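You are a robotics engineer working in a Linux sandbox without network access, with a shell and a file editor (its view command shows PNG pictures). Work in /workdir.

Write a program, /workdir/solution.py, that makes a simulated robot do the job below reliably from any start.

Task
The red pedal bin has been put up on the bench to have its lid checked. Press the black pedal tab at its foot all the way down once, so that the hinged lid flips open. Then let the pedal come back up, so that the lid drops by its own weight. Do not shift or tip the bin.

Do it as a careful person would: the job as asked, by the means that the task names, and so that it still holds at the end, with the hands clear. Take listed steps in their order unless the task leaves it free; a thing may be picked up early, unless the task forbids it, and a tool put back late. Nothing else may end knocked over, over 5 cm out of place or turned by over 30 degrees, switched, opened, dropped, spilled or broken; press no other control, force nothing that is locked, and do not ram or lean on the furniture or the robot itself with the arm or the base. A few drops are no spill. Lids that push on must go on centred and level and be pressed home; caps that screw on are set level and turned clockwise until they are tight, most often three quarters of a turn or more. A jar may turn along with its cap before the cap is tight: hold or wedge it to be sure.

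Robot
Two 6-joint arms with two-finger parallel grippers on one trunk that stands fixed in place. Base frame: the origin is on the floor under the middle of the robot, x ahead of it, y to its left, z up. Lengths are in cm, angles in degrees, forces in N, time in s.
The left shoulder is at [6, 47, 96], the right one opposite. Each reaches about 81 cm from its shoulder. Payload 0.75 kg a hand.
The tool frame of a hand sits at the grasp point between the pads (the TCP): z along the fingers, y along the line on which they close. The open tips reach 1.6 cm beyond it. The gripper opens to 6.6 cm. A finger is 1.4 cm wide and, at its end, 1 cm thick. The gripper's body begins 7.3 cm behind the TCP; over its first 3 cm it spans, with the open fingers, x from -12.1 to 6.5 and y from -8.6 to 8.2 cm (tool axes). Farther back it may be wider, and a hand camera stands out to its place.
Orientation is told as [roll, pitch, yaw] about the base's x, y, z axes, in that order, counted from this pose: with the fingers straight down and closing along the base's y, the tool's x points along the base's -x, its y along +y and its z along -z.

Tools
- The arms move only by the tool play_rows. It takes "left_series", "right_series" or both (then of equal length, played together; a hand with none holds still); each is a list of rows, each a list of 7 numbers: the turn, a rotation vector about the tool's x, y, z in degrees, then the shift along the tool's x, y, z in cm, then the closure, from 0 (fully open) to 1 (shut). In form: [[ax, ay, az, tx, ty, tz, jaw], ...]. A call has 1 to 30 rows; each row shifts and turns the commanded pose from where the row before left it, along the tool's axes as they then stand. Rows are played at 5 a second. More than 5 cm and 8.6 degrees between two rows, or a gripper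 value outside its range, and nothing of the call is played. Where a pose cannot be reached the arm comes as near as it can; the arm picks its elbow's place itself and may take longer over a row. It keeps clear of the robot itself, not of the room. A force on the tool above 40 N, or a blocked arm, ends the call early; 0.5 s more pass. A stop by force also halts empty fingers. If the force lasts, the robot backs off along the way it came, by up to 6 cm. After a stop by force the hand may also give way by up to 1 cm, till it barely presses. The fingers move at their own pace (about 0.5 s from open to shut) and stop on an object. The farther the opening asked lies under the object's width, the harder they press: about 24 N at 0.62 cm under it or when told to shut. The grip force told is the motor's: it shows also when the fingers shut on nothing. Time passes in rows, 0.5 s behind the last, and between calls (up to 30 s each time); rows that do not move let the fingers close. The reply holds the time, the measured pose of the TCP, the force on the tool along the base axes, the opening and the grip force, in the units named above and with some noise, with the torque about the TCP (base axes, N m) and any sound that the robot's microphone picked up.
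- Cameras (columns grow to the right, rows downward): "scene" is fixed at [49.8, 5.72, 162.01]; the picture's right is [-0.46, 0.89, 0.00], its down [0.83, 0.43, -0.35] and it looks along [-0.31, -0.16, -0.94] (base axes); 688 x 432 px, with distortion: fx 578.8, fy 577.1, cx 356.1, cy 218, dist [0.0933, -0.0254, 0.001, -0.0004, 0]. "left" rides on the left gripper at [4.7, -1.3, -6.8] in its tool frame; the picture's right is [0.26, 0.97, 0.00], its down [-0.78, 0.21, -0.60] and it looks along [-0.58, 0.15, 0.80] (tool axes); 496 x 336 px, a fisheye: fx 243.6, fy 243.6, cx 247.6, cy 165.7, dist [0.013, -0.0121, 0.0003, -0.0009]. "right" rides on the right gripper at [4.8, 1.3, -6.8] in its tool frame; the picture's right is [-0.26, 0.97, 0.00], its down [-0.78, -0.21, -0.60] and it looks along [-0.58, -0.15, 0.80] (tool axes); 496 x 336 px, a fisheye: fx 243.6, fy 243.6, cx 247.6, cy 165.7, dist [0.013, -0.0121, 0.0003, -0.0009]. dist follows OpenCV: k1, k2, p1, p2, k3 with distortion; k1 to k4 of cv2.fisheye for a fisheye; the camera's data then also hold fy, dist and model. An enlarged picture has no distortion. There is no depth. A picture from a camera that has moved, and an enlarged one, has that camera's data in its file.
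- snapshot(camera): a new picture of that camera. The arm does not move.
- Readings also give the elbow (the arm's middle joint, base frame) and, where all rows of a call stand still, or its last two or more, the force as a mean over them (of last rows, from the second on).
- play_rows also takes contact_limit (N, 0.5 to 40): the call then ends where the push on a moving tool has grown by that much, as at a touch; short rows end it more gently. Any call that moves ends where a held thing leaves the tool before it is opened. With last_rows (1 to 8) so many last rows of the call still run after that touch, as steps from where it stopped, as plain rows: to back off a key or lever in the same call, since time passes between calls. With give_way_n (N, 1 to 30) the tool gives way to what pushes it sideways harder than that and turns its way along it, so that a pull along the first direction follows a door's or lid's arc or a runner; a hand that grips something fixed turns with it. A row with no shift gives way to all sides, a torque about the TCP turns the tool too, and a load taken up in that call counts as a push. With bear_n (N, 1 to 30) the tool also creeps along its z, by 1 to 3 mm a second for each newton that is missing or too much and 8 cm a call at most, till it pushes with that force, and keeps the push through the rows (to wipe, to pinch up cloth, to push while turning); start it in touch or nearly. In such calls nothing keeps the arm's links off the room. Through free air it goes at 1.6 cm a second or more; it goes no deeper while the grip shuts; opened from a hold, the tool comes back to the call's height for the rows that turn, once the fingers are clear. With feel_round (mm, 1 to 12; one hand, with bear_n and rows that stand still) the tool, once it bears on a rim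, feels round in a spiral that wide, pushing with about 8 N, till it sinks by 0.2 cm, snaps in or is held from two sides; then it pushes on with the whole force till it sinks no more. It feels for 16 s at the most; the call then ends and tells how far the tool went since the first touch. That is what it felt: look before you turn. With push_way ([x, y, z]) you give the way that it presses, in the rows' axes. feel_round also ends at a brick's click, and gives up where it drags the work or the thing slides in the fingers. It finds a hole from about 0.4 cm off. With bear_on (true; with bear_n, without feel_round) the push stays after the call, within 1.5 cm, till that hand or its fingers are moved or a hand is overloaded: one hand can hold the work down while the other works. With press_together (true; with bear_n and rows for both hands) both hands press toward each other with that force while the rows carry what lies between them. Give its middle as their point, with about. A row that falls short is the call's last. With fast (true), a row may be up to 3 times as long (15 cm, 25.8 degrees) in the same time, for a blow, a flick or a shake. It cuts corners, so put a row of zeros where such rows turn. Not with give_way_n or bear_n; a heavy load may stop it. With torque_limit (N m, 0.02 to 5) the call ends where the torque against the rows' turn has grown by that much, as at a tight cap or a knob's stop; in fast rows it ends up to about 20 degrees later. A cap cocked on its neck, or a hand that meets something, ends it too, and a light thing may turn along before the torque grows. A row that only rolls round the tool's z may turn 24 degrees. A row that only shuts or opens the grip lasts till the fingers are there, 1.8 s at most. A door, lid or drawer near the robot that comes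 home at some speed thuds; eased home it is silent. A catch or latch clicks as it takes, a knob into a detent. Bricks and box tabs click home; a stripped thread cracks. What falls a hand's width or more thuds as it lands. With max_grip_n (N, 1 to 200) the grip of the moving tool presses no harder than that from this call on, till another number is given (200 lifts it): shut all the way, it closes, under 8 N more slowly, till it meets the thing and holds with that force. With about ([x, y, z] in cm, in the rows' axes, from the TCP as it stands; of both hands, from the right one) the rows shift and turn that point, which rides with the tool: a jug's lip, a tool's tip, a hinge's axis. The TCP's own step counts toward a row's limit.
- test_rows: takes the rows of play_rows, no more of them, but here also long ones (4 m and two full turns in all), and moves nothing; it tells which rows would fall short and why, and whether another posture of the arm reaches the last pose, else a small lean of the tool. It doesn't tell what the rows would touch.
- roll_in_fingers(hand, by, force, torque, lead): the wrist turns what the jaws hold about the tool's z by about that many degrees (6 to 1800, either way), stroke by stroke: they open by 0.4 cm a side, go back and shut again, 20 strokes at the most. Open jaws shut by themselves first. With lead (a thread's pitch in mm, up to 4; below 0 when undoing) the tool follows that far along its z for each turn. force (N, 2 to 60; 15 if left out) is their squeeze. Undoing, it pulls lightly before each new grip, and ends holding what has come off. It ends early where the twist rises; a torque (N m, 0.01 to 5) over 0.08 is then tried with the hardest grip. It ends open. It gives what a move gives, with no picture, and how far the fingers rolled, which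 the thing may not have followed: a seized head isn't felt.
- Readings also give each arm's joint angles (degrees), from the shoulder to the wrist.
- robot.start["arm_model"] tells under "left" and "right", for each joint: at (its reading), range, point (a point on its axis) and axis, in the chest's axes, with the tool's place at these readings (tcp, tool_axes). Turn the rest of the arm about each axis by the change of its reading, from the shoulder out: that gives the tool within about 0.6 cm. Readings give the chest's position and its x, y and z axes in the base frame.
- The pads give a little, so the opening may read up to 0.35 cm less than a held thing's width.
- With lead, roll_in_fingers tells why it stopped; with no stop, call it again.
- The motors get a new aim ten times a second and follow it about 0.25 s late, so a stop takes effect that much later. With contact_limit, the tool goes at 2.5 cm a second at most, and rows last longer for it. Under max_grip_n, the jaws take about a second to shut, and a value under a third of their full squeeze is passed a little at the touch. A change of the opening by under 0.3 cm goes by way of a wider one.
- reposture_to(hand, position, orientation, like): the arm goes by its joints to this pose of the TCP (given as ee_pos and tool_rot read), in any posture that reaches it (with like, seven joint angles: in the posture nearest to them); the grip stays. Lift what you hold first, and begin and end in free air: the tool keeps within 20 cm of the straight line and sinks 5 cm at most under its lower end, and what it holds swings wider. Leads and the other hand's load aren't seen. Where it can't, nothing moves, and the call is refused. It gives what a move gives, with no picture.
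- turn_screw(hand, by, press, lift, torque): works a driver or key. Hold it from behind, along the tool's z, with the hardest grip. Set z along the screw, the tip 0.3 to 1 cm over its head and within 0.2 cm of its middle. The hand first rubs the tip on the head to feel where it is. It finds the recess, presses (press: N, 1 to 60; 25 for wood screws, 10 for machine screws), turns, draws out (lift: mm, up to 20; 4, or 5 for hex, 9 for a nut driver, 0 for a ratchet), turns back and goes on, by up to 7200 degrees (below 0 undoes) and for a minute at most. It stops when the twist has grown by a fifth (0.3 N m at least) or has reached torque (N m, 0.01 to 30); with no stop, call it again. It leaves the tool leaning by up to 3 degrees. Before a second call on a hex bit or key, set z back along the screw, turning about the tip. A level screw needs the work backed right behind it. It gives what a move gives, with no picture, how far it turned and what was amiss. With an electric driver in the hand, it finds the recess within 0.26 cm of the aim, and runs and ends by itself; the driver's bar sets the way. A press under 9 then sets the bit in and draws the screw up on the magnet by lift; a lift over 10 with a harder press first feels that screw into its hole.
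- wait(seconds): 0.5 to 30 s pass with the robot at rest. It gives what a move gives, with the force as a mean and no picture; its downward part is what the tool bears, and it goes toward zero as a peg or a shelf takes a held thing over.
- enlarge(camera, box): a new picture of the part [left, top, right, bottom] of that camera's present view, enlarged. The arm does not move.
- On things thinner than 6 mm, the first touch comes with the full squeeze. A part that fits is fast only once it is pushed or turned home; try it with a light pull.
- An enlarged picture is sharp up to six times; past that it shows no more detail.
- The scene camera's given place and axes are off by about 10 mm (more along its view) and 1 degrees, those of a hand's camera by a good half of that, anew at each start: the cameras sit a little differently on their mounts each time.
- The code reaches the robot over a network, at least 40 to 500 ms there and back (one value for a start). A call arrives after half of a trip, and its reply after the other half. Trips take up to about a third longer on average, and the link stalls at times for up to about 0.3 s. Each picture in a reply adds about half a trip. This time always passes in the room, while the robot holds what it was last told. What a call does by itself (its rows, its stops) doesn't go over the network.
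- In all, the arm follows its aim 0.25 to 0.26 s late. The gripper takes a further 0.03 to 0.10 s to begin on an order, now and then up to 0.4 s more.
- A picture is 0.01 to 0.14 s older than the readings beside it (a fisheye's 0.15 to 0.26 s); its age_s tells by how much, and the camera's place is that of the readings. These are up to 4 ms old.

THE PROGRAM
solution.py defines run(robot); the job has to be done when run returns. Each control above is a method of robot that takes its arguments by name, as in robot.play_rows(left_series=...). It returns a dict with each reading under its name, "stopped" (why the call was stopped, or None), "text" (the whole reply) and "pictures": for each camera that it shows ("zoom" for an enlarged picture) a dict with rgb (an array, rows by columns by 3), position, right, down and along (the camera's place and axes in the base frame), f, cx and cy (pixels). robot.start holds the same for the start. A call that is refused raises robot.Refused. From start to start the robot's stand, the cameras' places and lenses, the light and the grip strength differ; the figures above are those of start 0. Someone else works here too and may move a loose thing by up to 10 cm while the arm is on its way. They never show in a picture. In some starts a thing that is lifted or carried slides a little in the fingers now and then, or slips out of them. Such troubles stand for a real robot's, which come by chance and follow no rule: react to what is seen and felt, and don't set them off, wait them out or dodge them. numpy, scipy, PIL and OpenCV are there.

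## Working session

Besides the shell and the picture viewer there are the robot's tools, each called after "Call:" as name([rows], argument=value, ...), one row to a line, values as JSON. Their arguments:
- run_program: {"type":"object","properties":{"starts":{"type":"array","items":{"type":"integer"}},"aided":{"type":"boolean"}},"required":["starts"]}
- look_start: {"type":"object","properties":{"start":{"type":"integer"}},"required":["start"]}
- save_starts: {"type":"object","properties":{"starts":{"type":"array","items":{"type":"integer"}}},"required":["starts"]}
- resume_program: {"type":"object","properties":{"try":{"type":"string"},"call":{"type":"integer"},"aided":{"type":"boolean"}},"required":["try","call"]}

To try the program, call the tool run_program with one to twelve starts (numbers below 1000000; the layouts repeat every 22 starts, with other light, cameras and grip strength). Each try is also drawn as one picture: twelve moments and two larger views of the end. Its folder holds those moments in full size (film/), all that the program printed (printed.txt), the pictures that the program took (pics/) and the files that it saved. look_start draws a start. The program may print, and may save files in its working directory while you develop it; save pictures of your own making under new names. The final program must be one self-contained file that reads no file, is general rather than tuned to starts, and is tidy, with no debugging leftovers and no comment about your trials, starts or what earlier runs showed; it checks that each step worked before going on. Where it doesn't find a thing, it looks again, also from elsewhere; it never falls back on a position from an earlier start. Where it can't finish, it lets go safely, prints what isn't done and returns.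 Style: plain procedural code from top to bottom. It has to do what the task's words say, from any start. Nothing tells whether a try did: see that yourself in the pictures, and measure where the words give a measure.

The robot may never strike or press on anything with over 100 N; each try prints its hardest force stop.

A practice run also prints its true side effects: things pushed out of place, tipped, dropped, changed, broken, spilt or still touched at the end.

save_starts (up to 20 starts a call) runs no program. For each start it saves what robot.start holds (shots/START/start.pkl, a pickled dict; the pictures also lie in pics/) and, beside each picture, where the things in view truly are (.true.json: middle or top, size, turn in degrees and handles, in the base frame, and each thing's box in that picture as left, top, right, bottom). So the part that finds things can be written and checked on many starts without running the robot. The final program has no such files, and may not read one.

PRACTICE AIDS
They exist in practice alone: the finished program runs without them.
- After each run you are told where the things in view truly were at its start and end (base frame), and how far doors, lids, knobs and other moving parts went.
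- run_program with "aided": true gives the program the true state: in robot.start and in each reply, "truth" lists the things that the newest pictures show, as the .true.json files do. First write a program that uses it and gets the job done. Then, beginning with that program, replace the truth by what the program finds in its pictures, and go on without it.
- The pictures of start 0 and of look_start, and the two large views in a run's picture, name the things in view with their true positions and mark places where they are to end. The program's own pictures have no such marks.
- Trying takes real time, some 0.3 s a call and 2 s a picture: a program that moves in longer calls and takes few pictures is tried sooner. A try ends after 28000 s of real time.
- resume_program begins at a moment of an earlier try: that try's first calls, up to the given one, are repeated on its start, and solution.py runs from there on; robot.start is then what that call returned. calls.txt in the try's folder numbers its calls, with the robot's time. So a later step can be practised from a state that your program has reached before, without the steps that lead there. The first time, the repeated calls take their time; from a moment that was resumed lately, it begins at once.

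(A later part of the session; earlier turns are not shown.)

View /workdir/pics/m0.png

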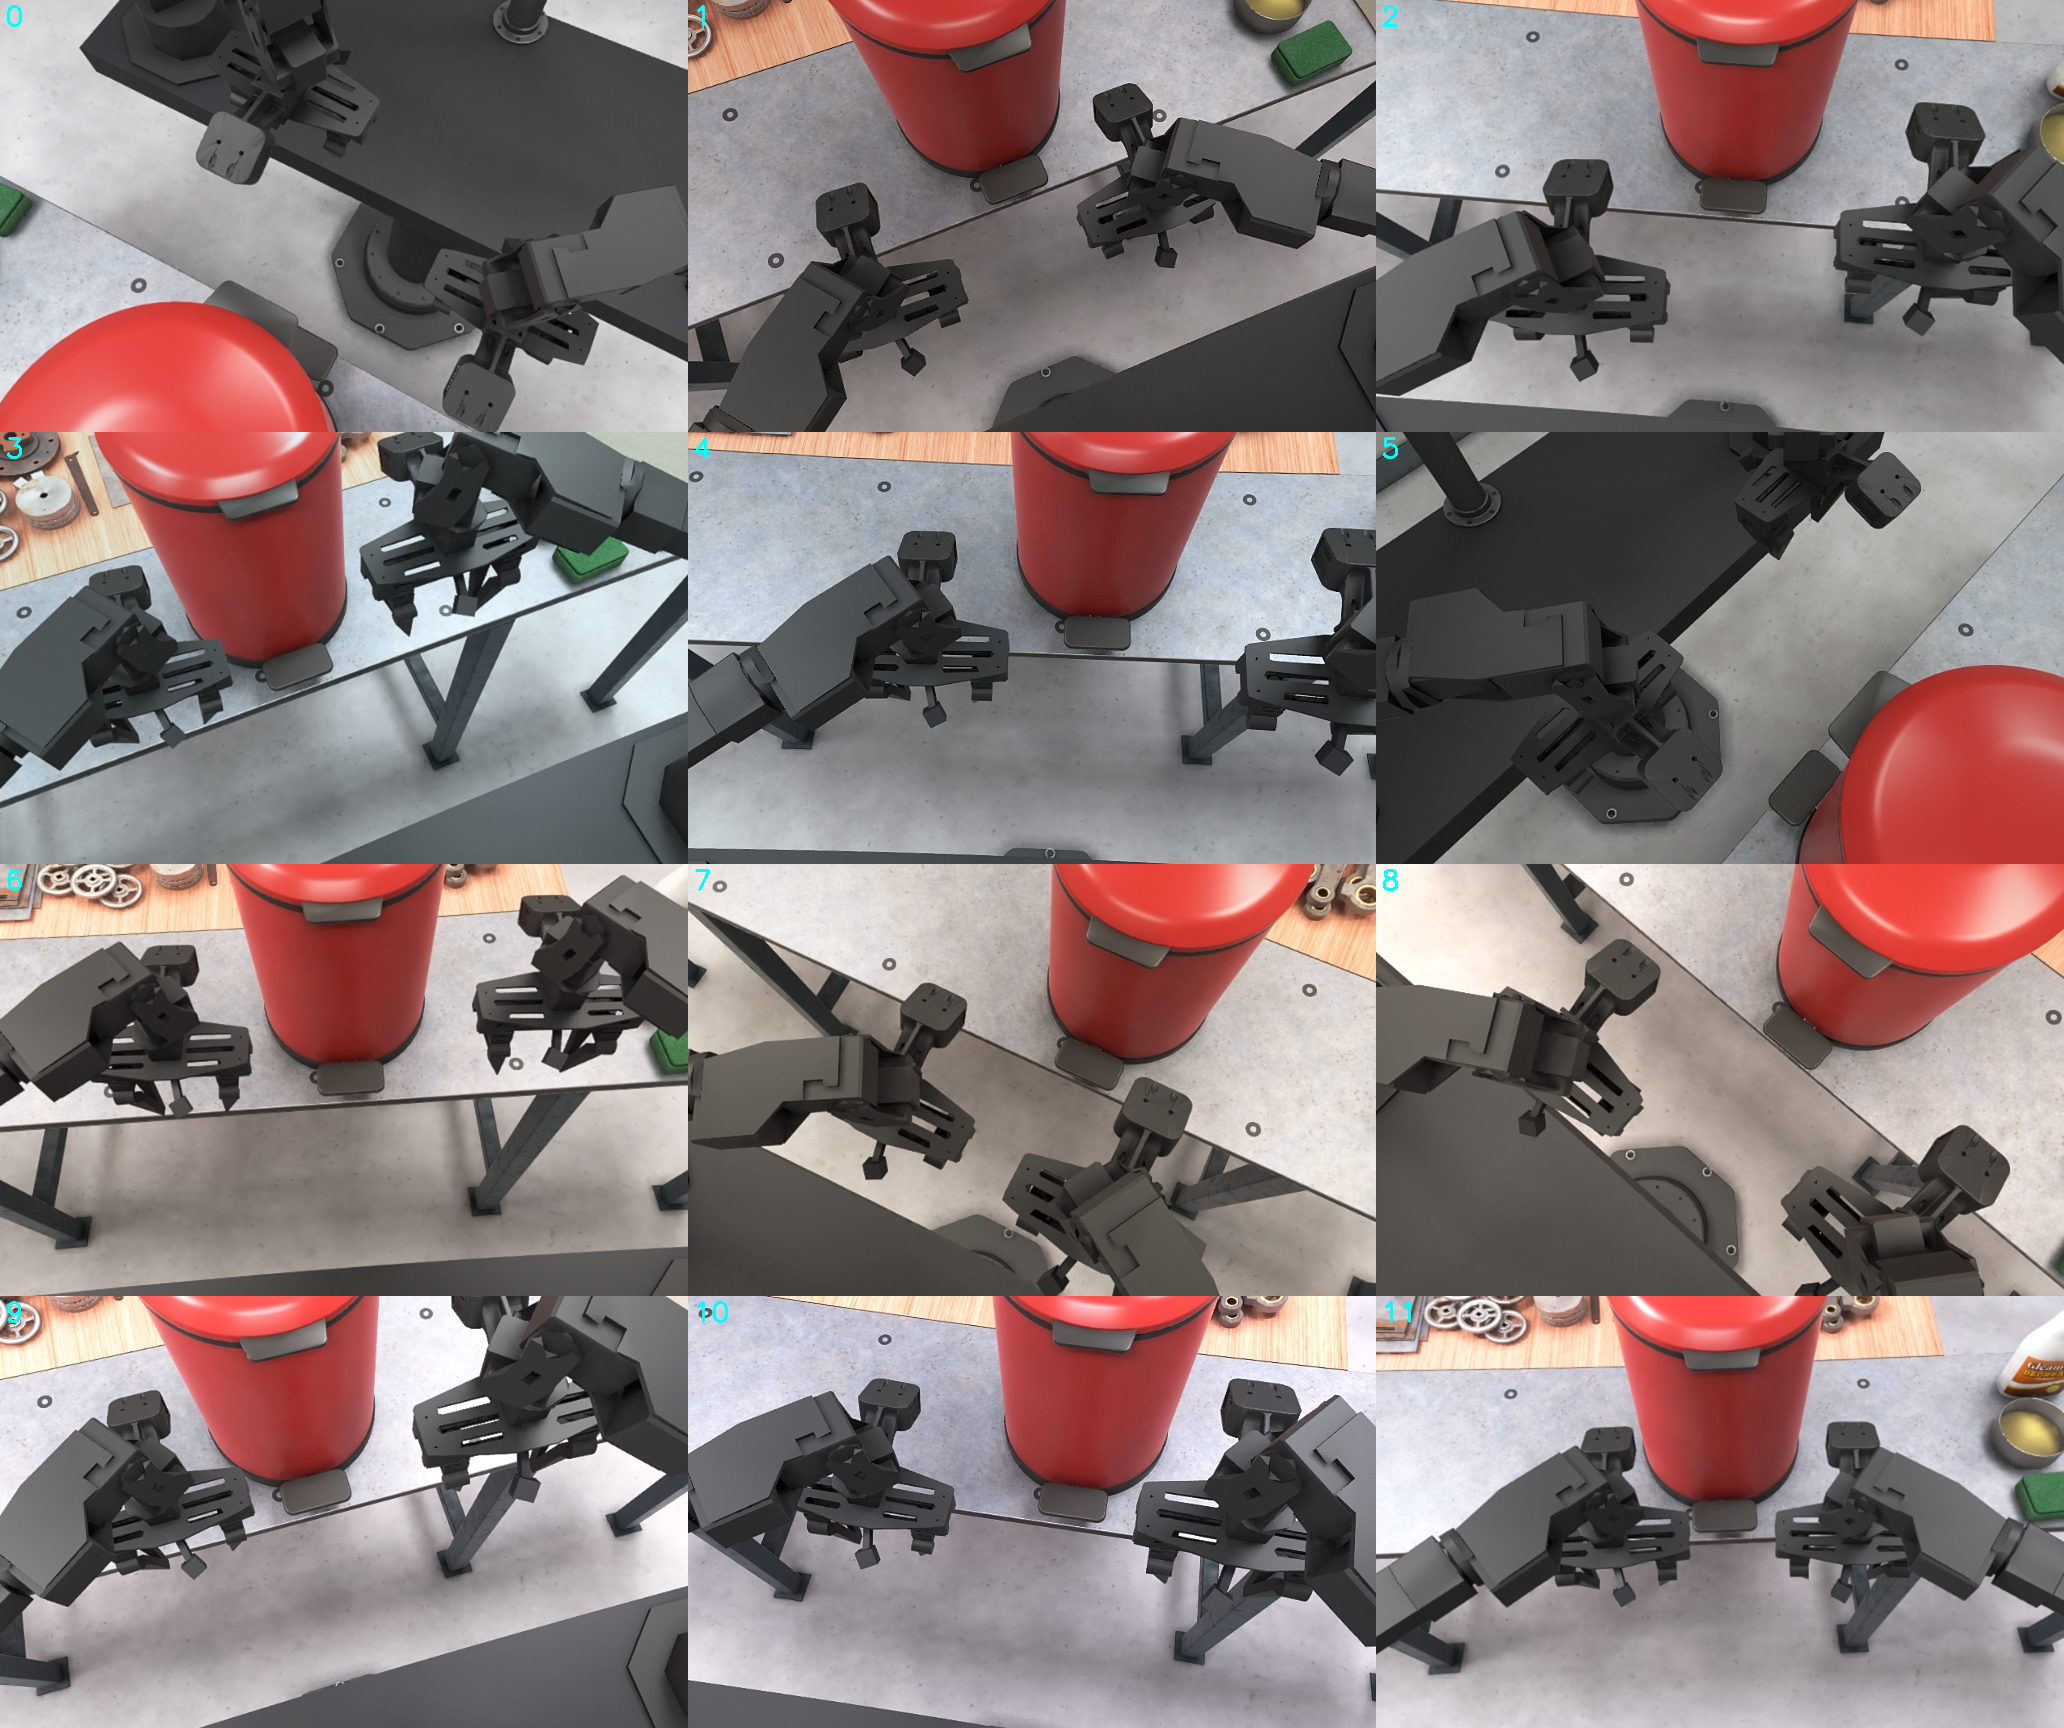

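View /workdir/pics/m1.png

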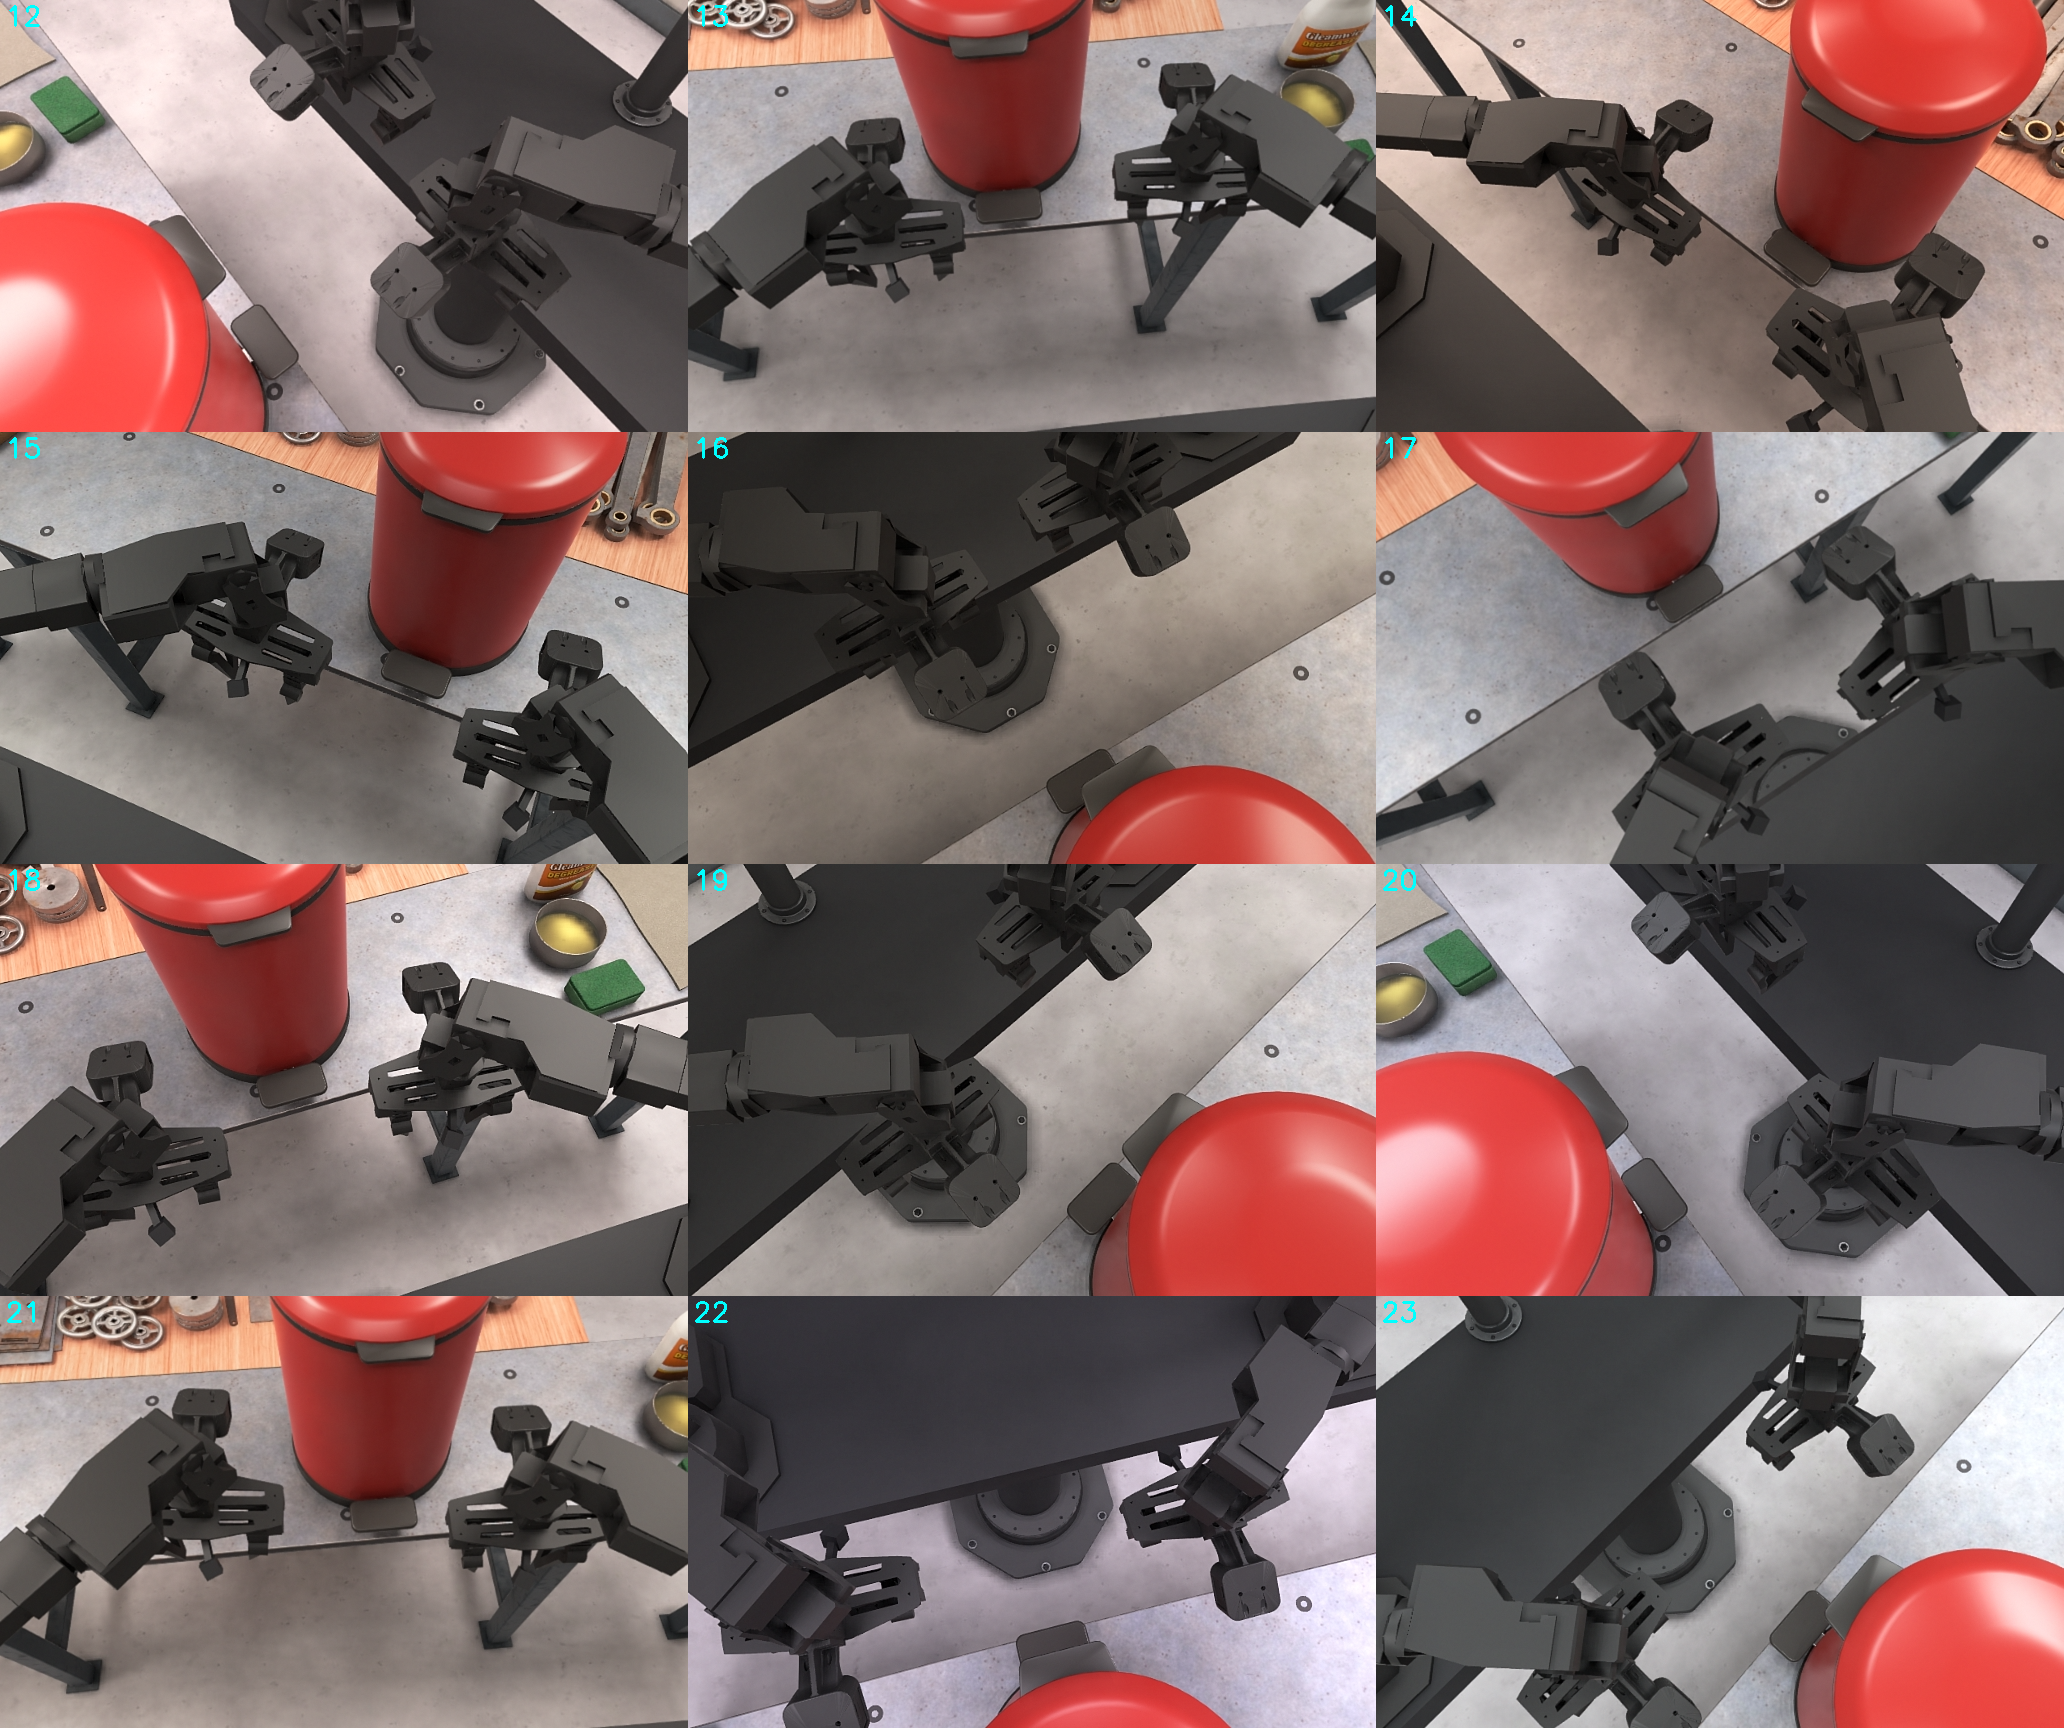

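View /workdir/pics/m2.png

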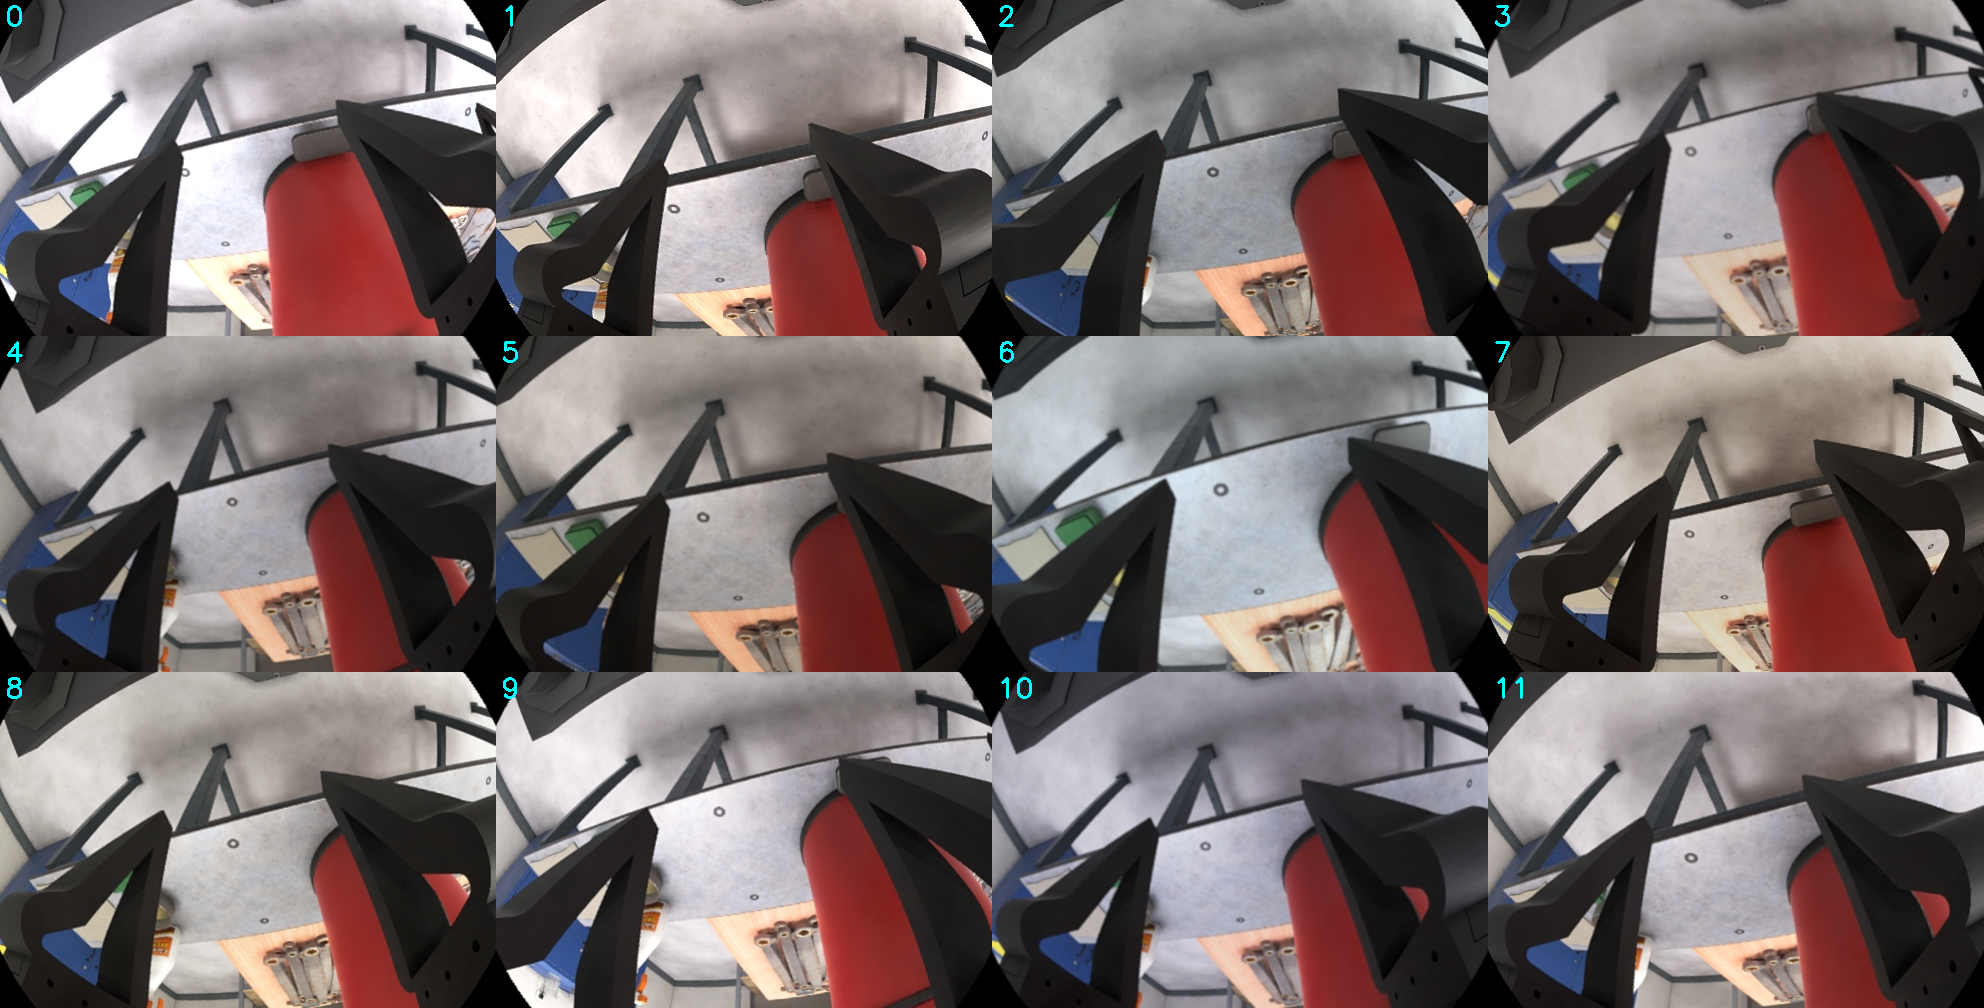

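```bash
cd /workdir; cat > kin.py <<'E'
import pickle,numpy as np
from scipy.spatial.transform import Rotation as Rot
from scipy.optimize import least_squares
s=pickle.load(open('shots/0/start.pkl','rb'))
def fk(m,q,all=False):
    R=np.eye(3);t=np.zeros(3);pts=[];axs=[]
    for a,p,q0,qq in zip(m['axis'],m['point'],m['at'],q):
        a=np.array(a);p=np.array(p)
        pts.append(R@p+t+[0,0,96]);axs.append(R@a)
        if np.linalg.norm(a)<.5: continue
        r=Rot.from_rotvec(a/np.linalg.norm(a)*np.radians(qq-q0)).as_matrix()
        t=R@(p-r@p)+t;R=R@r
    P=R@np.array(m['tcp'])+t+[0,0,96];T=R@np.array(m['tool_axes']).T
    return (P,T,pts,axs) if all else (P,T)
def ik(m,P,T,q0):
    def f(q):
        p,r=fk(m,q);return np.r_[p-P,30*Rot.from_matrix(r@T.T).as_rotvec(),q[2]]
    r=least_squares(f,q0);return r.x,np.abs(r.fun).max()
R0=np.diag([-1.,1,-1])
def ori(tilt,roll,yaw=0):
    return Rot.from_euler('z',yaw,degrees=True).as_matrix()@Rot.from_euler('y',-tilt,degrees=True).as_matrix()@Rot.from_euler('z',roll,degrees=True).as_matrix()@R0
if __name__=='__main__':
  np.set_printoptions(precision=1,suppress=True,linewidth=200)
  for hand in ['right','left']:
    m=s['arm_model'][hand]
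    for P in [(42,-5,87),(47,0,87),(57,0,87),(35,0,100)]:
      for tilt,roll in [(58,0),(40,180),(40,-180)]:
        q=np.array(m['at']);p0,_=fk(m,q)
        for u in np.linspace(0,1,20):
            q,e=ik(m,p0+(np.array(P)-p0)*u,ori(tilt*u,roll*u),q)
        p,T,pts,axs=fk(m,q,True)
        tip=p+1.6*T[:,2]
        tau=[np.dot(a,np.cross(tip-pp,[0,0,1]))/100 for a,pp in zip(axs,pts)]
        print(hand,P,tilt,roll,q,round(e,2),'wrist',pts[5],'elbow',pts[3],np.round(np.array(tau)*100))
E
python3 kin.py
```

```text
right (42, -5, 87) 58 0 [ 65.6  36.9  -0.   92.  -76.   52.7 117. ] 0.0 wrist [25.1 -5.  97.6] elbow [ 15.4 -26.3 116.4] [  0. -54.   0. -31. -13.   8.  -0.]
right (42, -5, 87) 40 180 [ 61.1  34.7  -0.   85.3 -48.   49.3 -90. ] 0.0 wrist [ 29.2  -5.  102.3] elbow [ 16.6 -27.8 117.3] [  0. -55.   0. -33. -11.   0.   0.]
right (42, -5, 87) 40 -180 [ 61.1  34.7  -0.   85.3 -48.   49.3 270. ] 0.0 wrist [ 29.2  -5.  102.3] elbow [ 16.6 -27.8 117.3] [  0. -55.   0. -33. -11.   0.   0.]
right (47, 0, 87) 58 0 [ 62.9  48.    0.   69.9 -69.1  53.9 103.1] 0.0 wrist [30.1  0.  97.6] elbow [ 18.  -23.6 111.6] [  0. -61.   0. -35. -14.   4.  -0.]
right (47, 0, 87) 40 180 [  59.1   48.    -0.    60.1  -41.5   56.4 -102.1] 0.0 wrist [ 34.2   0.  102.3] elbow [ 19.5 -24.5 111.6] [  0. -62.   0. -36. -11.  -3.   0.]
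right (47, 0, 87) 40 -180 [ 59.1  48.    0.   60.1 -41.5  56.4 257.9] 0.0 wrist [ 34.2   0.  102.3] elbow [ 19.5 -24.5 111.6] [  0. -62.   0. -36. -11.  -3.   0.]
right (57, 0, 87) 58 0 [ 54.1  60.8  -0.   44.4 -60.9  51.8  84.2] 0.0 wrist [40.1  0.  97.6] elbow [ 23.1 -23.4 105.4] [  0. -69.   0. -40. -14.  -2.  -0.]
right (57, 0, 87) 40 180 [  50.9   72.9    0.    11.2  -31.9   70.8 -125.3] 0.16 wrist [ 44.   -0.2 102.2] elbow [ 25.2 -23.4  99.2] [  0. -69.   0. -39. -11.  -8.   0.]
right (57, 0, 87) 40 -180 [ 50.9  72.9   0.   11.2 -31.9  70.8 234.7] 0.16 wrist [ 44.   -0.2 102.2] elbow [ 25.2 -23.4  99.2] [  0. -69.   0. -39. -11.  -8.   0.]
right (35, 0, 100) 58 0 [ 75.6  29.2  -0.   77.7 -61.5  69.2  97.3] 0.0 wrist [ 18.1   0.  110.6] elbow [ 10.9 -27.8 119.3] [  0. -53.   0. -33. -17.   2.  -0.]
right (35, 0, 100) 40 180 [ 71.   29.5  -0.   67.9 -39.7  72.1 -99.9] 0.0 wrist [ 22.2   0.  115.3] elbow [ 12.5 -28.1 119.2] [  0. -54.   0. -34. -13.  -2.   0.]
right (35, 0, 100) 40 -180 [ 71.   29.5   0.   67.9 -39.7  72.1 260.1] 0.0 wrist [ 22.2   0.  115.3] elbow [ 12.5 -28.1 119.2] [  0. -54.   0. -34. -13.  -2.   0.]
left (42, -5, 87) 58 0 [ 69.9  53.5   0.   58.9 -64.5  61.8 100.1] 0.0 wrist [25.1 -5.  97.6] elbow [ 15.5  21.  109. ] [  0. -62.   0. -34. -16.   3.   0.]
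left (42, -5, 87) 40 180 [ 66.   53.6   0.   49.3 -40.5  64.8 259.8] 0.0 wrist [ 29.2  -5.  102.3] elbow [ 17.3  21.7 109. ] [  0. -63.   0. -35. -12.  -2.  -0.]
left (42, -5, 87) 40 -180 [  66.    53.6   -0.    49.3  -40.5   64.8 -100.2] 0.0 wrist [ 29.2  -5.  102.3] elbow [ 17.3  21.7 109. ] [  0. -63.   0. -35. -12.  -2.  -0.]
left (47, 0, 87) 58 0 [ 62.9  48.    0.   69.9 -69.1  53.9 103.1] 0.0 wrist [30.1  0.  97.6] elbow [ 18.   23.6 111.6] [  0. -61.   0. -35. -14.   4.   0.]
left (47, 0, 87) 40 180 [ 59.1  48.   -0.   60.1 -41.5  56.4 258. ] 0.0 wrist [ 34.2   0.  102.3] elbow [ 19.5  24.5 111.6] [  0. -62.   0. -36. -11.  -3.  -0.]
left (47, 0, 87) 40 -180 [  59.1   48.    -0.    60.1  -41.5   56.4 -102. ] 0.0 wrist [ 34.2   0.  102.3] elbow [ 19.5  24.5 111.6] [  0. -62.   0. -36. -11.  -3.  -0.]
left (57, 0, 87) 58 0 [ 54.1  60.8   0.   44.3 -60.9  51.8  84.2] 0.0 wrist [40.1  0.  97.6] elbow [ 23.1  23.4 105.4] [  0. -69.   0. -40. -14.  -2.   0.]
left (57, 0, 87) 40 180 [ 50.9  72.9  -0.   11.2 -31.9  70.8 234.7] 0.16 wrist [ 44.    0.2 102.2] elbow [25.2 23.4 99.1] [  0. -69.   0. -39. -11.  -8.  -0.]
left (57, 0, 87) 40 -180 [  50.9   72.9   -0.    11.2  -31.9   70.8 -125.3] 0.16 wrist [ 44.    0.2 102.2] elbow [25.2 23.4 99.1] [  0. -69.   0. -39. -11.  -8.  -0.]
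left (35, 0, 100) 58 0 [ 75.6  29.2  -0.   77.7 -61.5  69.2  97.3] 0.0 wrist [ 18.1   0.  110.6] elbow [ 10.9  27.8 119.3] [  0. -53.   0. -33. -17.   2.   0.]
left (35, 0, 100) 40 180 [ 71.   29.5   0.   68.  -39.7  72.1 260.1] 0.0 wrist [ 22.2   0.  115.3] elbow [ 12.5  28.1 119.2] [  0. -54.   0. -34. -13.  -2.  -0.]
left (35, 0, 100) 40 -180 [ 71.   29.5  -0.   68.  -39.7  72.1 -99.9] 0.0 wrist [ 22.2   0.  115.3] elbow [ 12.5  28.1 119.2] [  0. -54.   0. -34. -13.  -2.  -0.]
```

```bash
cd /workdir; cat > solution.py <<'E'
import numpy as np, pickle
from scipy.spatial.transform import Rotation as Rot
np.set_printoptions(precision=2,suppress=True,linewidth=200)
R0=np.diag([-1.,1,-1])
def rot(a,d): return Rot.from_euler(a,d,degrees=True).as_matrix()
def pose(r,h): return np.array(r[h+'_ee_pos'],float), rot('xyz',r[h+'_tool_rot'])@R0
def ori(tilt,roll,yaw=0): return rot('z',yaw)@rot('y',-tilt)@rot('z',roll)@R0
def rows(a,b,jaw,step=3.,n=None):
    rv=Rot.from_matrix(a[1].T@b[1]).as_rotvec()
    n=n or int(max(1,np.ceil(np.linalg.norm(b[0]-a[0])/step),np.ceil(np.degrees(np.linalg.norm(rv))/8)))
    out=[];R=a[1]
    for i in range(n):
        out.append([float(v) for v in [*np.degrees(rv/n),*(R.T@(b[0]-a[0])/n),jaw]]);R=R@Rot.from_rotvec(rv/n).as_matrix()
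    return out
def run(robot):
    r=robot.start
    T={t['name']:t for t in r['truth']}
    cmd={h:pose(r,h) for h in ('left','right')}
    log=[]
    def show(r,h,tag):
        p,R=pose(r,h)
        tr={t['name']:t for t in r.get('truth',[])}
        print(tag,'t',r['clock'],'p',p,'err',p-cmd[h][0],'rerr',np.degrees(Rot.from_matrix(R@cmd[h][1].T).as_rotvec()),'F',r[h+'_force'],'q',r[h+'_joint angles'],r['stopped'],[(k,v.get('now'),v['centre']) for k,v in tr.items() if 'bin' in k],list(r.get('pictures',{})))
        log.append((tag,r))
    def go(h,p,R,jaw=1,step=3.,tag='',**k):
        rs=rows(cmd[h],(np.array(p,float),R),jaw,step)
        r=robot.play_rows(**{h+'_series':rs},**k)
        cmd[h]=(np.array(p,float),R);show(r,h,tag);return r
    ped=np.array(T['rag bin pedal']['handles'][0])
    r=go('left',[28,32,108],ori(20,0,-40),0,tag='left away');print(r['text'])
    go('right',[26,-12,106],ori(0,0),tag='back')
    go('right',[26,-10,106],ori(0,90),tag='roll')
    go('right',[28,ped[1],104],ori(20,180),tag='roll')
    go('right',ped+[-8,0,14],ori(42,180),tag='view')
    go('right',ped+[-2,0,7],ori(42,180),tag='hover')
    R=ori(42,180);tip=ped-1.6*R[:,2]+[-.5,0,0]
    go('right',tip+[0,0,2.5],R,tag='hover2')
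    for dz in [1,0,-1,-2,-3,-4,-5,-6]:
        r=go('right',tip+[0,0,dz],R,step=.4,tag='dz%g'%dz)
        if r['stopped']: print(r['text']);break
    robot.snapshot(camera='left');robot.snapshot(camera='scene')
    cmd['right']=(cmd['right'][0],R)
    for dz in [-3,-1,1,4]:
        r=go('right',tip+[0,0,dz],R,step=.4,tag='up%g'%dz);print(r['text'][-200:])
    go('right',ped+[-8,0,14],R,tag='view')
    pickle.dump(log,open('log.pkl','wb'))
E
```

```text
(no output)
```

Call:
run_program(starts=[1], aided=true)

```text
start 1: the program ran to its end; ended at 41 s after 22 calls; force stops 0; side effects: none; picture: runs/004_start1/film.png
truly, at the start (base frame, cm): rag bin pedal middle [48.0, -5.0, 85.9], turned to -0.0 degrees (shut 0.0, open 6.0); rag bin middle [63.0, -5.0, 99.2], turned -90.0 degrees; rag bin lid middle [62.9, -5.0, 118.3], turned to -0.0 degrees (shut 0.0, open 94.0)
truly, at the end (base frame, cm): rag bin pedal middle [48.1, -4.8, 85.9], turned to -0.0 degrees (shut 0.0, open 6.0); rag bin middle [63.1, -5.0, 99.2], turned -91.0 degrees; rag bin lid middle [63.0, -5.0, 118.3], turned to -0.0 degrees (shut 0.0, open 94.0)
truly, parts that move: rag bin pedal turns from 0 (shut) to 6 (open) degrees: -0 at the start, -0 to 6.5 on the way, -0 at the end; rag bin lid turns from 0 (shut) to 94 (open) degrees: -0 at the start, -0 to 27.7 on the way, -0 at the end
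, 79.6, -53.3, 45.7, -87.7] None [('rag bin pedal', 6.5, [48.1, -5.0, 83.1]), ('rag bin', None, [63.0, -5.0, 99.2])] []
dz-6 t 28.3 p [46.79 -4.24 85.4 ] err [0.66 0.76 3.81] rerr [ 2.21 -2.54  0.12] F [-11.0, -10.0, 24.8] q [57.6, 40.8, 0.0, 79.6, -54.6, 45.1, -86.4] None [('rag bin pedal', 6.5, [48.3, -4.8, 83.1]), ('rag bin', None, [63.1, -5.0, 99.2])] []
up-3 t 32.2 p [46.47 -4.49 85.38] err [0.34 0.51 0.79] rerr [ 0.88 -1.2   0.61] F [7.5, 10.4, 3.5] q [57.6, 40.4, 0.0, 79.6, -52.4, 45.9, -89.5] None [('rag bin pedal', 6.5, [48.3, -4.8, 83.1]), ('rag bin', None, [63.1, -5.0, 99.2])] []
 [18.95, -26.63, 115.1]
right joints allow a turn about the tool's z of: [260.0, -80.0]
chest position: [-0.0, 0.01, 96.0]
chest axes: [[1.0, 0.0, 0.0001], [0.0, 1.0, -0.0001], [-0.0001, 0.0001, 1.0]]
up-1 t 34.1 p [45.98 -5.   85.41] err [-0.15  0.   -1.18] rerr [-0.75  0.49  0.23] F [3.1, 4.8, -4.8] q [57.6, 40.0, 0.0, 79.6, -49.7, 47.7, -92.4] None [('rag bin pedal', 6.4, [48.3, -4.8, 83.2]), ('rag bin', None, [63.1, -5.0, 99.2])] []
]
right_elbow: [18.65, -26.73, 115.34]
right joints allow a turn about the tool's z of: [260.0, -80.0]
chest position: [0.01, 0.0, 96.0]
chest axes: [[1.0, 0.0, 0.0], [0.0, 1.0, 0.0], [0.0, 0.0, 1.0]]
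up1 t 36.0 p [45.86 -5.21 87.1 ] err [-0.27 -0.21 -1.49] rerr [-1.2   0.79  0.04] F [-4.7, -4.4, -4.7] q [57.6, 38.1, 0.0, 79.3, -47.9, 49.6, -94.9] None [('rag bin pedal', 2.6, [48.2, -4.8, 84.8]), ('rag bin', None, [63.1, -5.0, 99.2]), ('rag bin lid', 27.7, [65.1, -5.0, 124.0])] []
_elbow: [18.27, -27.39, 116.01]
right joints allow a turn about the tool's z of: [270.0, -80.0]
chest position: [-0.0, 0.0, 96.0]
chest axes: [[1.0, 0.0, 0.0001], [0.0, 1.0, 0.0], [-0.0001, 0.0, 1.0]]
up4 t 38.6 p [45.86 -5.27 89.43] err [-0.27 -0.27 -2.16] rerr [-1.74  1.18 -0.02] F [-1.4, -1.4, -9.0] q [57.6, 36.3, 0.0, 77.6, -45.3, 52.5, -98.9] None [('rag bin pedal', -0.0, [48.1, -4.8, 85.9]), ('rag bin', None, [63.1, -5.0, 99.2]), ('rag bin lid', -0.0, [63.0, -5.0, 118.3])] []
ow: [18.2, -28.05, 116.75]
right joints allow a turn about the tool's z of: [270.0, -70.0]
chest position: [0.01, 0.0, 96.0]
chest axes: [[1.0, 0.0, 0.0], [0.0, 1.0, 0.0], [0.0, 0.0, 1.0]]
heard: thud
view t 40.3 p [39.81 -5.01 98.99] err [ 0.11 -0.01 -1.41] rerr [-1.12  0.49 -0.2 ] F [7.0, 10.9, -3.6] q [64.1, 24.5, 0.0, 78.8, -42.3, 63.9, -101.3] None [('rag bin pedal', -0.0, [48.1, -4.8, 85.9]), ('rag bin', None, [63.1, -5.0, 99.2]), ('rag bin lid', -0.0, [63.0, -5.0, 118.3])] []
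```

```bash
cd /workdir; cat runs/004_start1/printed.txt; ls runs/004_start1 runs/004_start1/*/; cat runs/004_start1/calls.txt | cut -c1-200
```

```text
left away t 2.2 p [ 28.13  31.91 108.06] err [ 0.13 -0.09  0.06] rerr [-0.21  0.04 -0.07] F [8.8, -7.2, 5.8] q [32.2, -30.2, 0.0, 116.6, 3.0, 73.8, -8.2] None [('rag bin pedal', -0.0, [48.0, -5.0, 85.9]), ('rag bin', None, [63.0, -5.0, 99.2]), ('rag bin lid', -0.0, [62.9, -5.0, 118.3])] []
clock: 2.2
left_ee_pos: [28.13, 31.91, 108.06]
left_tool_rot: [-0.2, -20.1, -40.0]
left_force: [8.8, -7.2, 5.8]
left_ft_torque: [-0.02, -0.28, 0.02]
left_grip_width: 6.61
left_gripper_force: 0.1
left_joint angles: [32.2, -30.2, 0.0, 116.6, 3.0, 73.8, -8.2]
left_elbow: [-2.26, 52.4, 124.62]
right_ee_pos: [32.36, -14.43, 102.01]
right_tool_rot: [-0.6, 0.3, 0.1]
right_force: [-3.1, -4.0, -0.9]
right_ft_torque: [0.23, -0.03, 0.0]
right_grip_width: 6.61
right_gripper_force: 0.0
right_joint angles: [51.1, 12.3, 0.0, 81.6, -0.1, 86.8, 50.9]
right_elbow: [13.66, -37.46, 124.11]
left joints allow a turn about the tool's z of: [160.0, -180.0]
chest position: [0.01, 0.0, 96.0]
chest axes: [[1.0, 0.0, 0.0], [0.0, 1.0, 0.0], [0.0, 0.0, 1.0]]
back t 3.7 p [ 26.43 -12.14 104.73] err [ 0.43 -0.14 -1.27] rerr [-1.6   0.8  -0.09] F [-0.2, -1.0, -9.1] q [59.7, 9.9, 0.0, 79.7, -0.1, 92.2, 59.7] None [('rag bin pedal', -0.0, [48.0, -5.0, 85.9]), ('rag bin lid', -0.0, [62.9, -5.0, 118.3]), ('rag bin', None, [63.0, -5.0, 99.2])] []
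roll t 7.1 p [ 26.1  -10.32 106.27] err [ 0.1  -0.32  0.27] rerr [ 0.1 -0.3 -0.6] F [-8.4, -15.8, -10.1] q [61.4, 11.6, 0.0, 74.5, -0.2, 93.8, -28.1] None [('rag bin pedal', -0.0, [48.0, -5.0, 85.9]), ('rag bin lid', -0.0, [62.9, -5.0, 118.3]), ('rag bin', None, [63.0, -5.0, 99.2])] []
roll t 10.5 p [ 28.05  -4.96 104.58] err [0.05 0.04 0.58] rerr [ 0.37 -0.2  -0.66] F [1.7, 2.6, 6.0] q [70.1, 17.4, 0.0, 71.7, -19.0, 84.0, -108.3] None [('rag bin pedal', -0.0, [48.0, -5.0, 85.9]), ('rag bin lid', -0.0, [62.9, -5.0, 118.3]), ('rag bin', None, [63.0, -5.0, 99.2])] []
view t 12.6 p [ 39.35  -4.95 101.26] err [-0.35  0.05  0.86] rerr [ 0.74 -0.1   0.27] F [0.6, 4.6, 7.2] q [64.5, 22.1, 0.0, 78.3, -41.6, 64.6, -102.1] None [('rag bin pedal', -0.0, [48.0, -5.0, 85.9]), ('rag bin', None, [63.0, -5.0, 99.2]), ('rag bin lid', -0.0, [62.9, -5.0, 118.3])] []
hover t 14.3 p [45.31 -5.26 93.71] err [-0.39 -0.26  0.31] rerr [-0.15  0.2   0.17] F [-10.8, -16.4, 0.3] q [58.1, 31.7, 0.0, 77.4, -43.8, 54.8, -101.2] None [('rag bin pedal', -0.0, [48.0, -5.0, 85.9]), ('rag bin', None, [63.0, -5.0, 99.2]), ('rag bin lid', -0.0, [62.9, -5.0, 118.3])] []
hover2 t 15.6 p [46.05 -5.01 91.03] err [-0.08 -0.01  0.94] rerr [ 0.74 -0.3   0.17] F [1.7, 4.3, 5.6] q [57.5, 34.3, 0.0, 78.4, -46.3, 51.1, -97.4] None [('rag bin pedal', -0.0, [48.0, -5.0, 85.9]), ('rag bin', None, [63.0, -5.0, 99.2]), ('rag bin lid', -0.0, [62.9, -5.0, 118.3])] []
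dz1 t 17.4 p [46.17 -4.87 89.55] err [0.04 0.13 0.96] rerr [ 0.74 -0.4   0.07] F [3.2, 4.8, 6.0] q [57.5, 36.0, 0.0, 78.6, -47.5, 49.9, -95.6] None [('rag bin pedal', -0.0, [48.0, -5.0, 85.9]), ('rag bin', None, [63.0, -5.0, 99.2]), ('rag bin lid', -0.0, [62.9, -5.0, 118.3])] []
dz0 t 19.0 p [46.15 -4.83 88.49] err [0.02 0.17 0.9 ] rerr [ 0.74 -0.3   0.07] F [2.2, 4.9, 5.5] q [57.5, 36.9, 0.0, 79.2, -48.4, 48.9, -94.2] None [('rag bin pedal', -0.0, [48.0, -5.0, 85.9]), ('rag bin', None, [63.0, -5.0, 99.2]), ('rag bin lid', -0.0, [62.9, -5.0, 118.3])] []
dz-1 t 20.6 p [46.34 -4.71 88.3 ] err [0.21 0.29 1.71] rerr [ 1.03 -1.01  0.35] F [-3.7, -1.6, 11.0] q [57.5, 37.2, 0.0, 79.3, -49.5, 48.2, -93.3] None [('rag bin pedal', 0.0, [48.0, -5.0, 85.9]), ('rag bin', None, [63.0, -5.0, 99.2]), ('rag bin lid', -0.0, [62.9, -5.0, 118.3])] []
dz-2 t 22.2 p [46.49 -4.57 88.24] err [0.36 0.43 2.65] rerr [ 1.38 -1.81  0.29] F [-4.0, -1.7, 17.3] q [57.6, 37.5, 0.0, 79.3, -50.7, 47.7, -91.9] None [('rag bin pedal', 0.1, [48.0, -5.0, 85.9]), ('rag bin', None, [63.0, -5.0, 99.2]), ('rag bin lid', 0.8, [62.9, -5.0, 118.5])] []
dz-3 t 23.7 p [46.58 -4.43 87.64] err [0.45 0.57 3.05] rerr [ 1.73 -2.12  0.34] F [-1.6, 1.7, 19.1] q [57.6, 38.2, 0.0, 79.5, -51.8, 46.9, -90.4] None [('rag bin pedal', 1.5, [48.0, -5.0, 85.3]), ('rag bin', None, [63.0, -5.0, 99.2]), ('rag bin lid', 15.2, [63.7, -5.0, 121.6])] []
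dz-4 t 25.2 p [46.62 -4.43 86.18] err [0.49 0.57 2.59] rerr [ 1.44 -1.91  0.16] F [-6.0, -7.7, 15.0] q [57.6, 39.8, 0.0, 79.6, -52.8, 46.2, -88.9] None [('rag bin pedal', 4.8, [48.1, -5.0, 83.9]), ('rag bin', None, [63.0, -5.0, 99.2])] []
dz-5 t 26.8 p [46.64 -4.45 85.4 ] err [0.51 0.55 2.81] rerr [ 1.66 -1.82 -0.13] F [-2.7, 1.9, 19.0] q [57.6, 40.6, 0.0, 79.6, -53.3, 45.7, -87.7] None [('rag bin pedal', 6.5, [48.1, -5.0, 83.1]), ('rag bin', None, [63.0, -5.0, 99.2])] []
dz-6 t 28.3 p [46.79 -4.24 85.4 ] err [0.66 0.76 3.81] rerr [ 2.21 -2.54  0.12] F [-11.0, -10.0, 24.8] q [57.6, 40.8, 0.0, 79.6, -54.6, 45.1, -86.4] None [('rag bin pedal', 6.5, [48.3, -4.8, 83.1]), ('rag bin', None, [63.1, -5.0, 99.2])] []
up-3 t 32.2 p [46.47 -4.49 85.38] err [0.34 0.51 0.79] rerr [ 0.88 -1.2   0.61] F [7.5, 10.4, 3.5] q [57.6, 40.4, 0.0, 79.6, -52.4, 45.9, -89.5] None [('rag bin pedal', 6.5, [48.3, -4.8, 83.1]), ('rag bin', None, [63.1, -5.0, 99.2])] []
 [18.95, -26.63, 115.1]
right joints allow a turn about the tool's z of: [260.0, -80.0]
chest position: [-0.0, 0.01, 96.0]
chest axes: [[1.0, 0.0, 0.0001], [0.0, 1.0, -0.0001], [-0.0001, 0.0001, 1.0]]
up-1 t 34.1 p [45.98 -5.   85.41] err [-0.15  0.   -1.18] rerr [-0.75  0.49  0.23] F [3.1, 4.8, -4.8] q [57.6, 40.0, 0.0, 79.6, -49.7, 47.7, -92.4] None [('rag bin pedal', 6.4, [48.3, -4.8, 83.2]), ('rag bin', None, [63.1, -5.0, 99.2])] []
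]
right_elbow: [18.65, -26.73, 115.34]
right joints allow a turn about the tool's z of: [260.0, -80.0]
chest position: [0.01, 0.0, 96.0]
chest axes: [[1.0, 0.0, 0.0], [0.0, 1.0, 0.0], [0.0, 0.0, 1.0]]
up1 t 36.0 p [45.86 -5.21 87.1 ] err [-0.27 -0.21 -1.49] rerr [-1.2   0.79  0.04] F [-4.7, -4.4, -4.7] q [57.6, 38.1, 0.0, 79.3, -47.9, 49.6, -94.9] None [('rag bin pedal', 2.6, [48.2, -4.8, 84.8]), ('rag bin', None, [63.1, -5.0, 99.2]), ('rag bin lid', 27.7, [65.1, -5.0, 124.0])] []
_elbow: [18.27, -27.39, 116.01]
right joints allow a turn about the tool's z of: [270.0, -80.0]
chest position: [-0.0, 0.0, 96.0]
chest axes: [[1.0, 0.0, 0.0001], [0.0, 1.0, 0.0], [-0.0001, 0.0, 1.0]]
up4 t 38.6 p [45.86 -5.27 89.43] err [-0.27 -0.27 -2.16] rerr [-1.74  1.18 -0.02] F [-1.4, -1.4, -9.0] q [57.6, 36.3, 0.0, 77.6, -45.3, 52.5, -98.9] None [('rag bin pedal', -0.0, [48.1, -4.8, 85.9]), ('rag bin', None, [63.1, -5.0, 99.2]), ('rag bin lid', -0.0, [63.0, -5.0, 118.3])] []
ow: [18.2, -28.05, 116.75]
right joints allow a turn about the tool's z of: [270.0, -70.0]
chest position: [0.01, 0.0, 96.0]
chest axes: [[1.0, 0.0, 0.0], [0.0, 1.0, 0.0], [0.0, 0.0, 1.0]]
heard: thud
view t 40.3 p [39.81 -5.01 98.99] err [ 0.11 -0.01 -1.41] rerr [-1.12  0.49 -0.2 ] F [7.0, 10.9, -3.6] q [64.1, 24.5, 0.0, 78.8, -42.3, 63.9, -101.3] None [('rag bin pedal', -0.0, [48.1, -4.8, 85.9]), ('rag bin', None, [63.1, -5.0, 99.2]), ('rag bin lid', -0.0, [63.0, -5.0, 118.3])] []
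runs/004_start1:
calls.txt
film
film.png
log.pkl
pics
printed.txt
solution.py

runs/004_start1/film/:
00_0s.png
01_7s.png
02_7s.png
03_13s.png
04_19s.png
05_19s.png
06_25s.png
07_25s.png
08_29s.png
09_36s.png
10_36s.png
11_41s.png

runs/004_start1/pics/:
000_left.json
000_left.png
000_right.json
000_right.png
000_scene.json
000_scene.png
020_left.json
020_left.png
021_scene.json
021_scene.png
1 2.2 s play_rows
2 3.7 s play_rows
3 7.1 s play_rows
4 10.5 s play_rows
5 12.6 s play_rows
6 14.3 s play_rows
7 15.6 s play_rows
8 17.4 s play_rows
9 19.0 s play_rows
10 20.6 s play_rows
11 22.2 s play_rows
12 23.7 s play_rows
13 25.2 s play_rows
14 26.8 s play_rows
15 28.3 s play_rows
16 28.7 s snapshot
17 29.4 s snapshot
18 32.2 s play_rows
19 34.1 s play_rows
20 36.0 s play_rows
21 38.6 s play_rows
22 40.3 s play_rows
```

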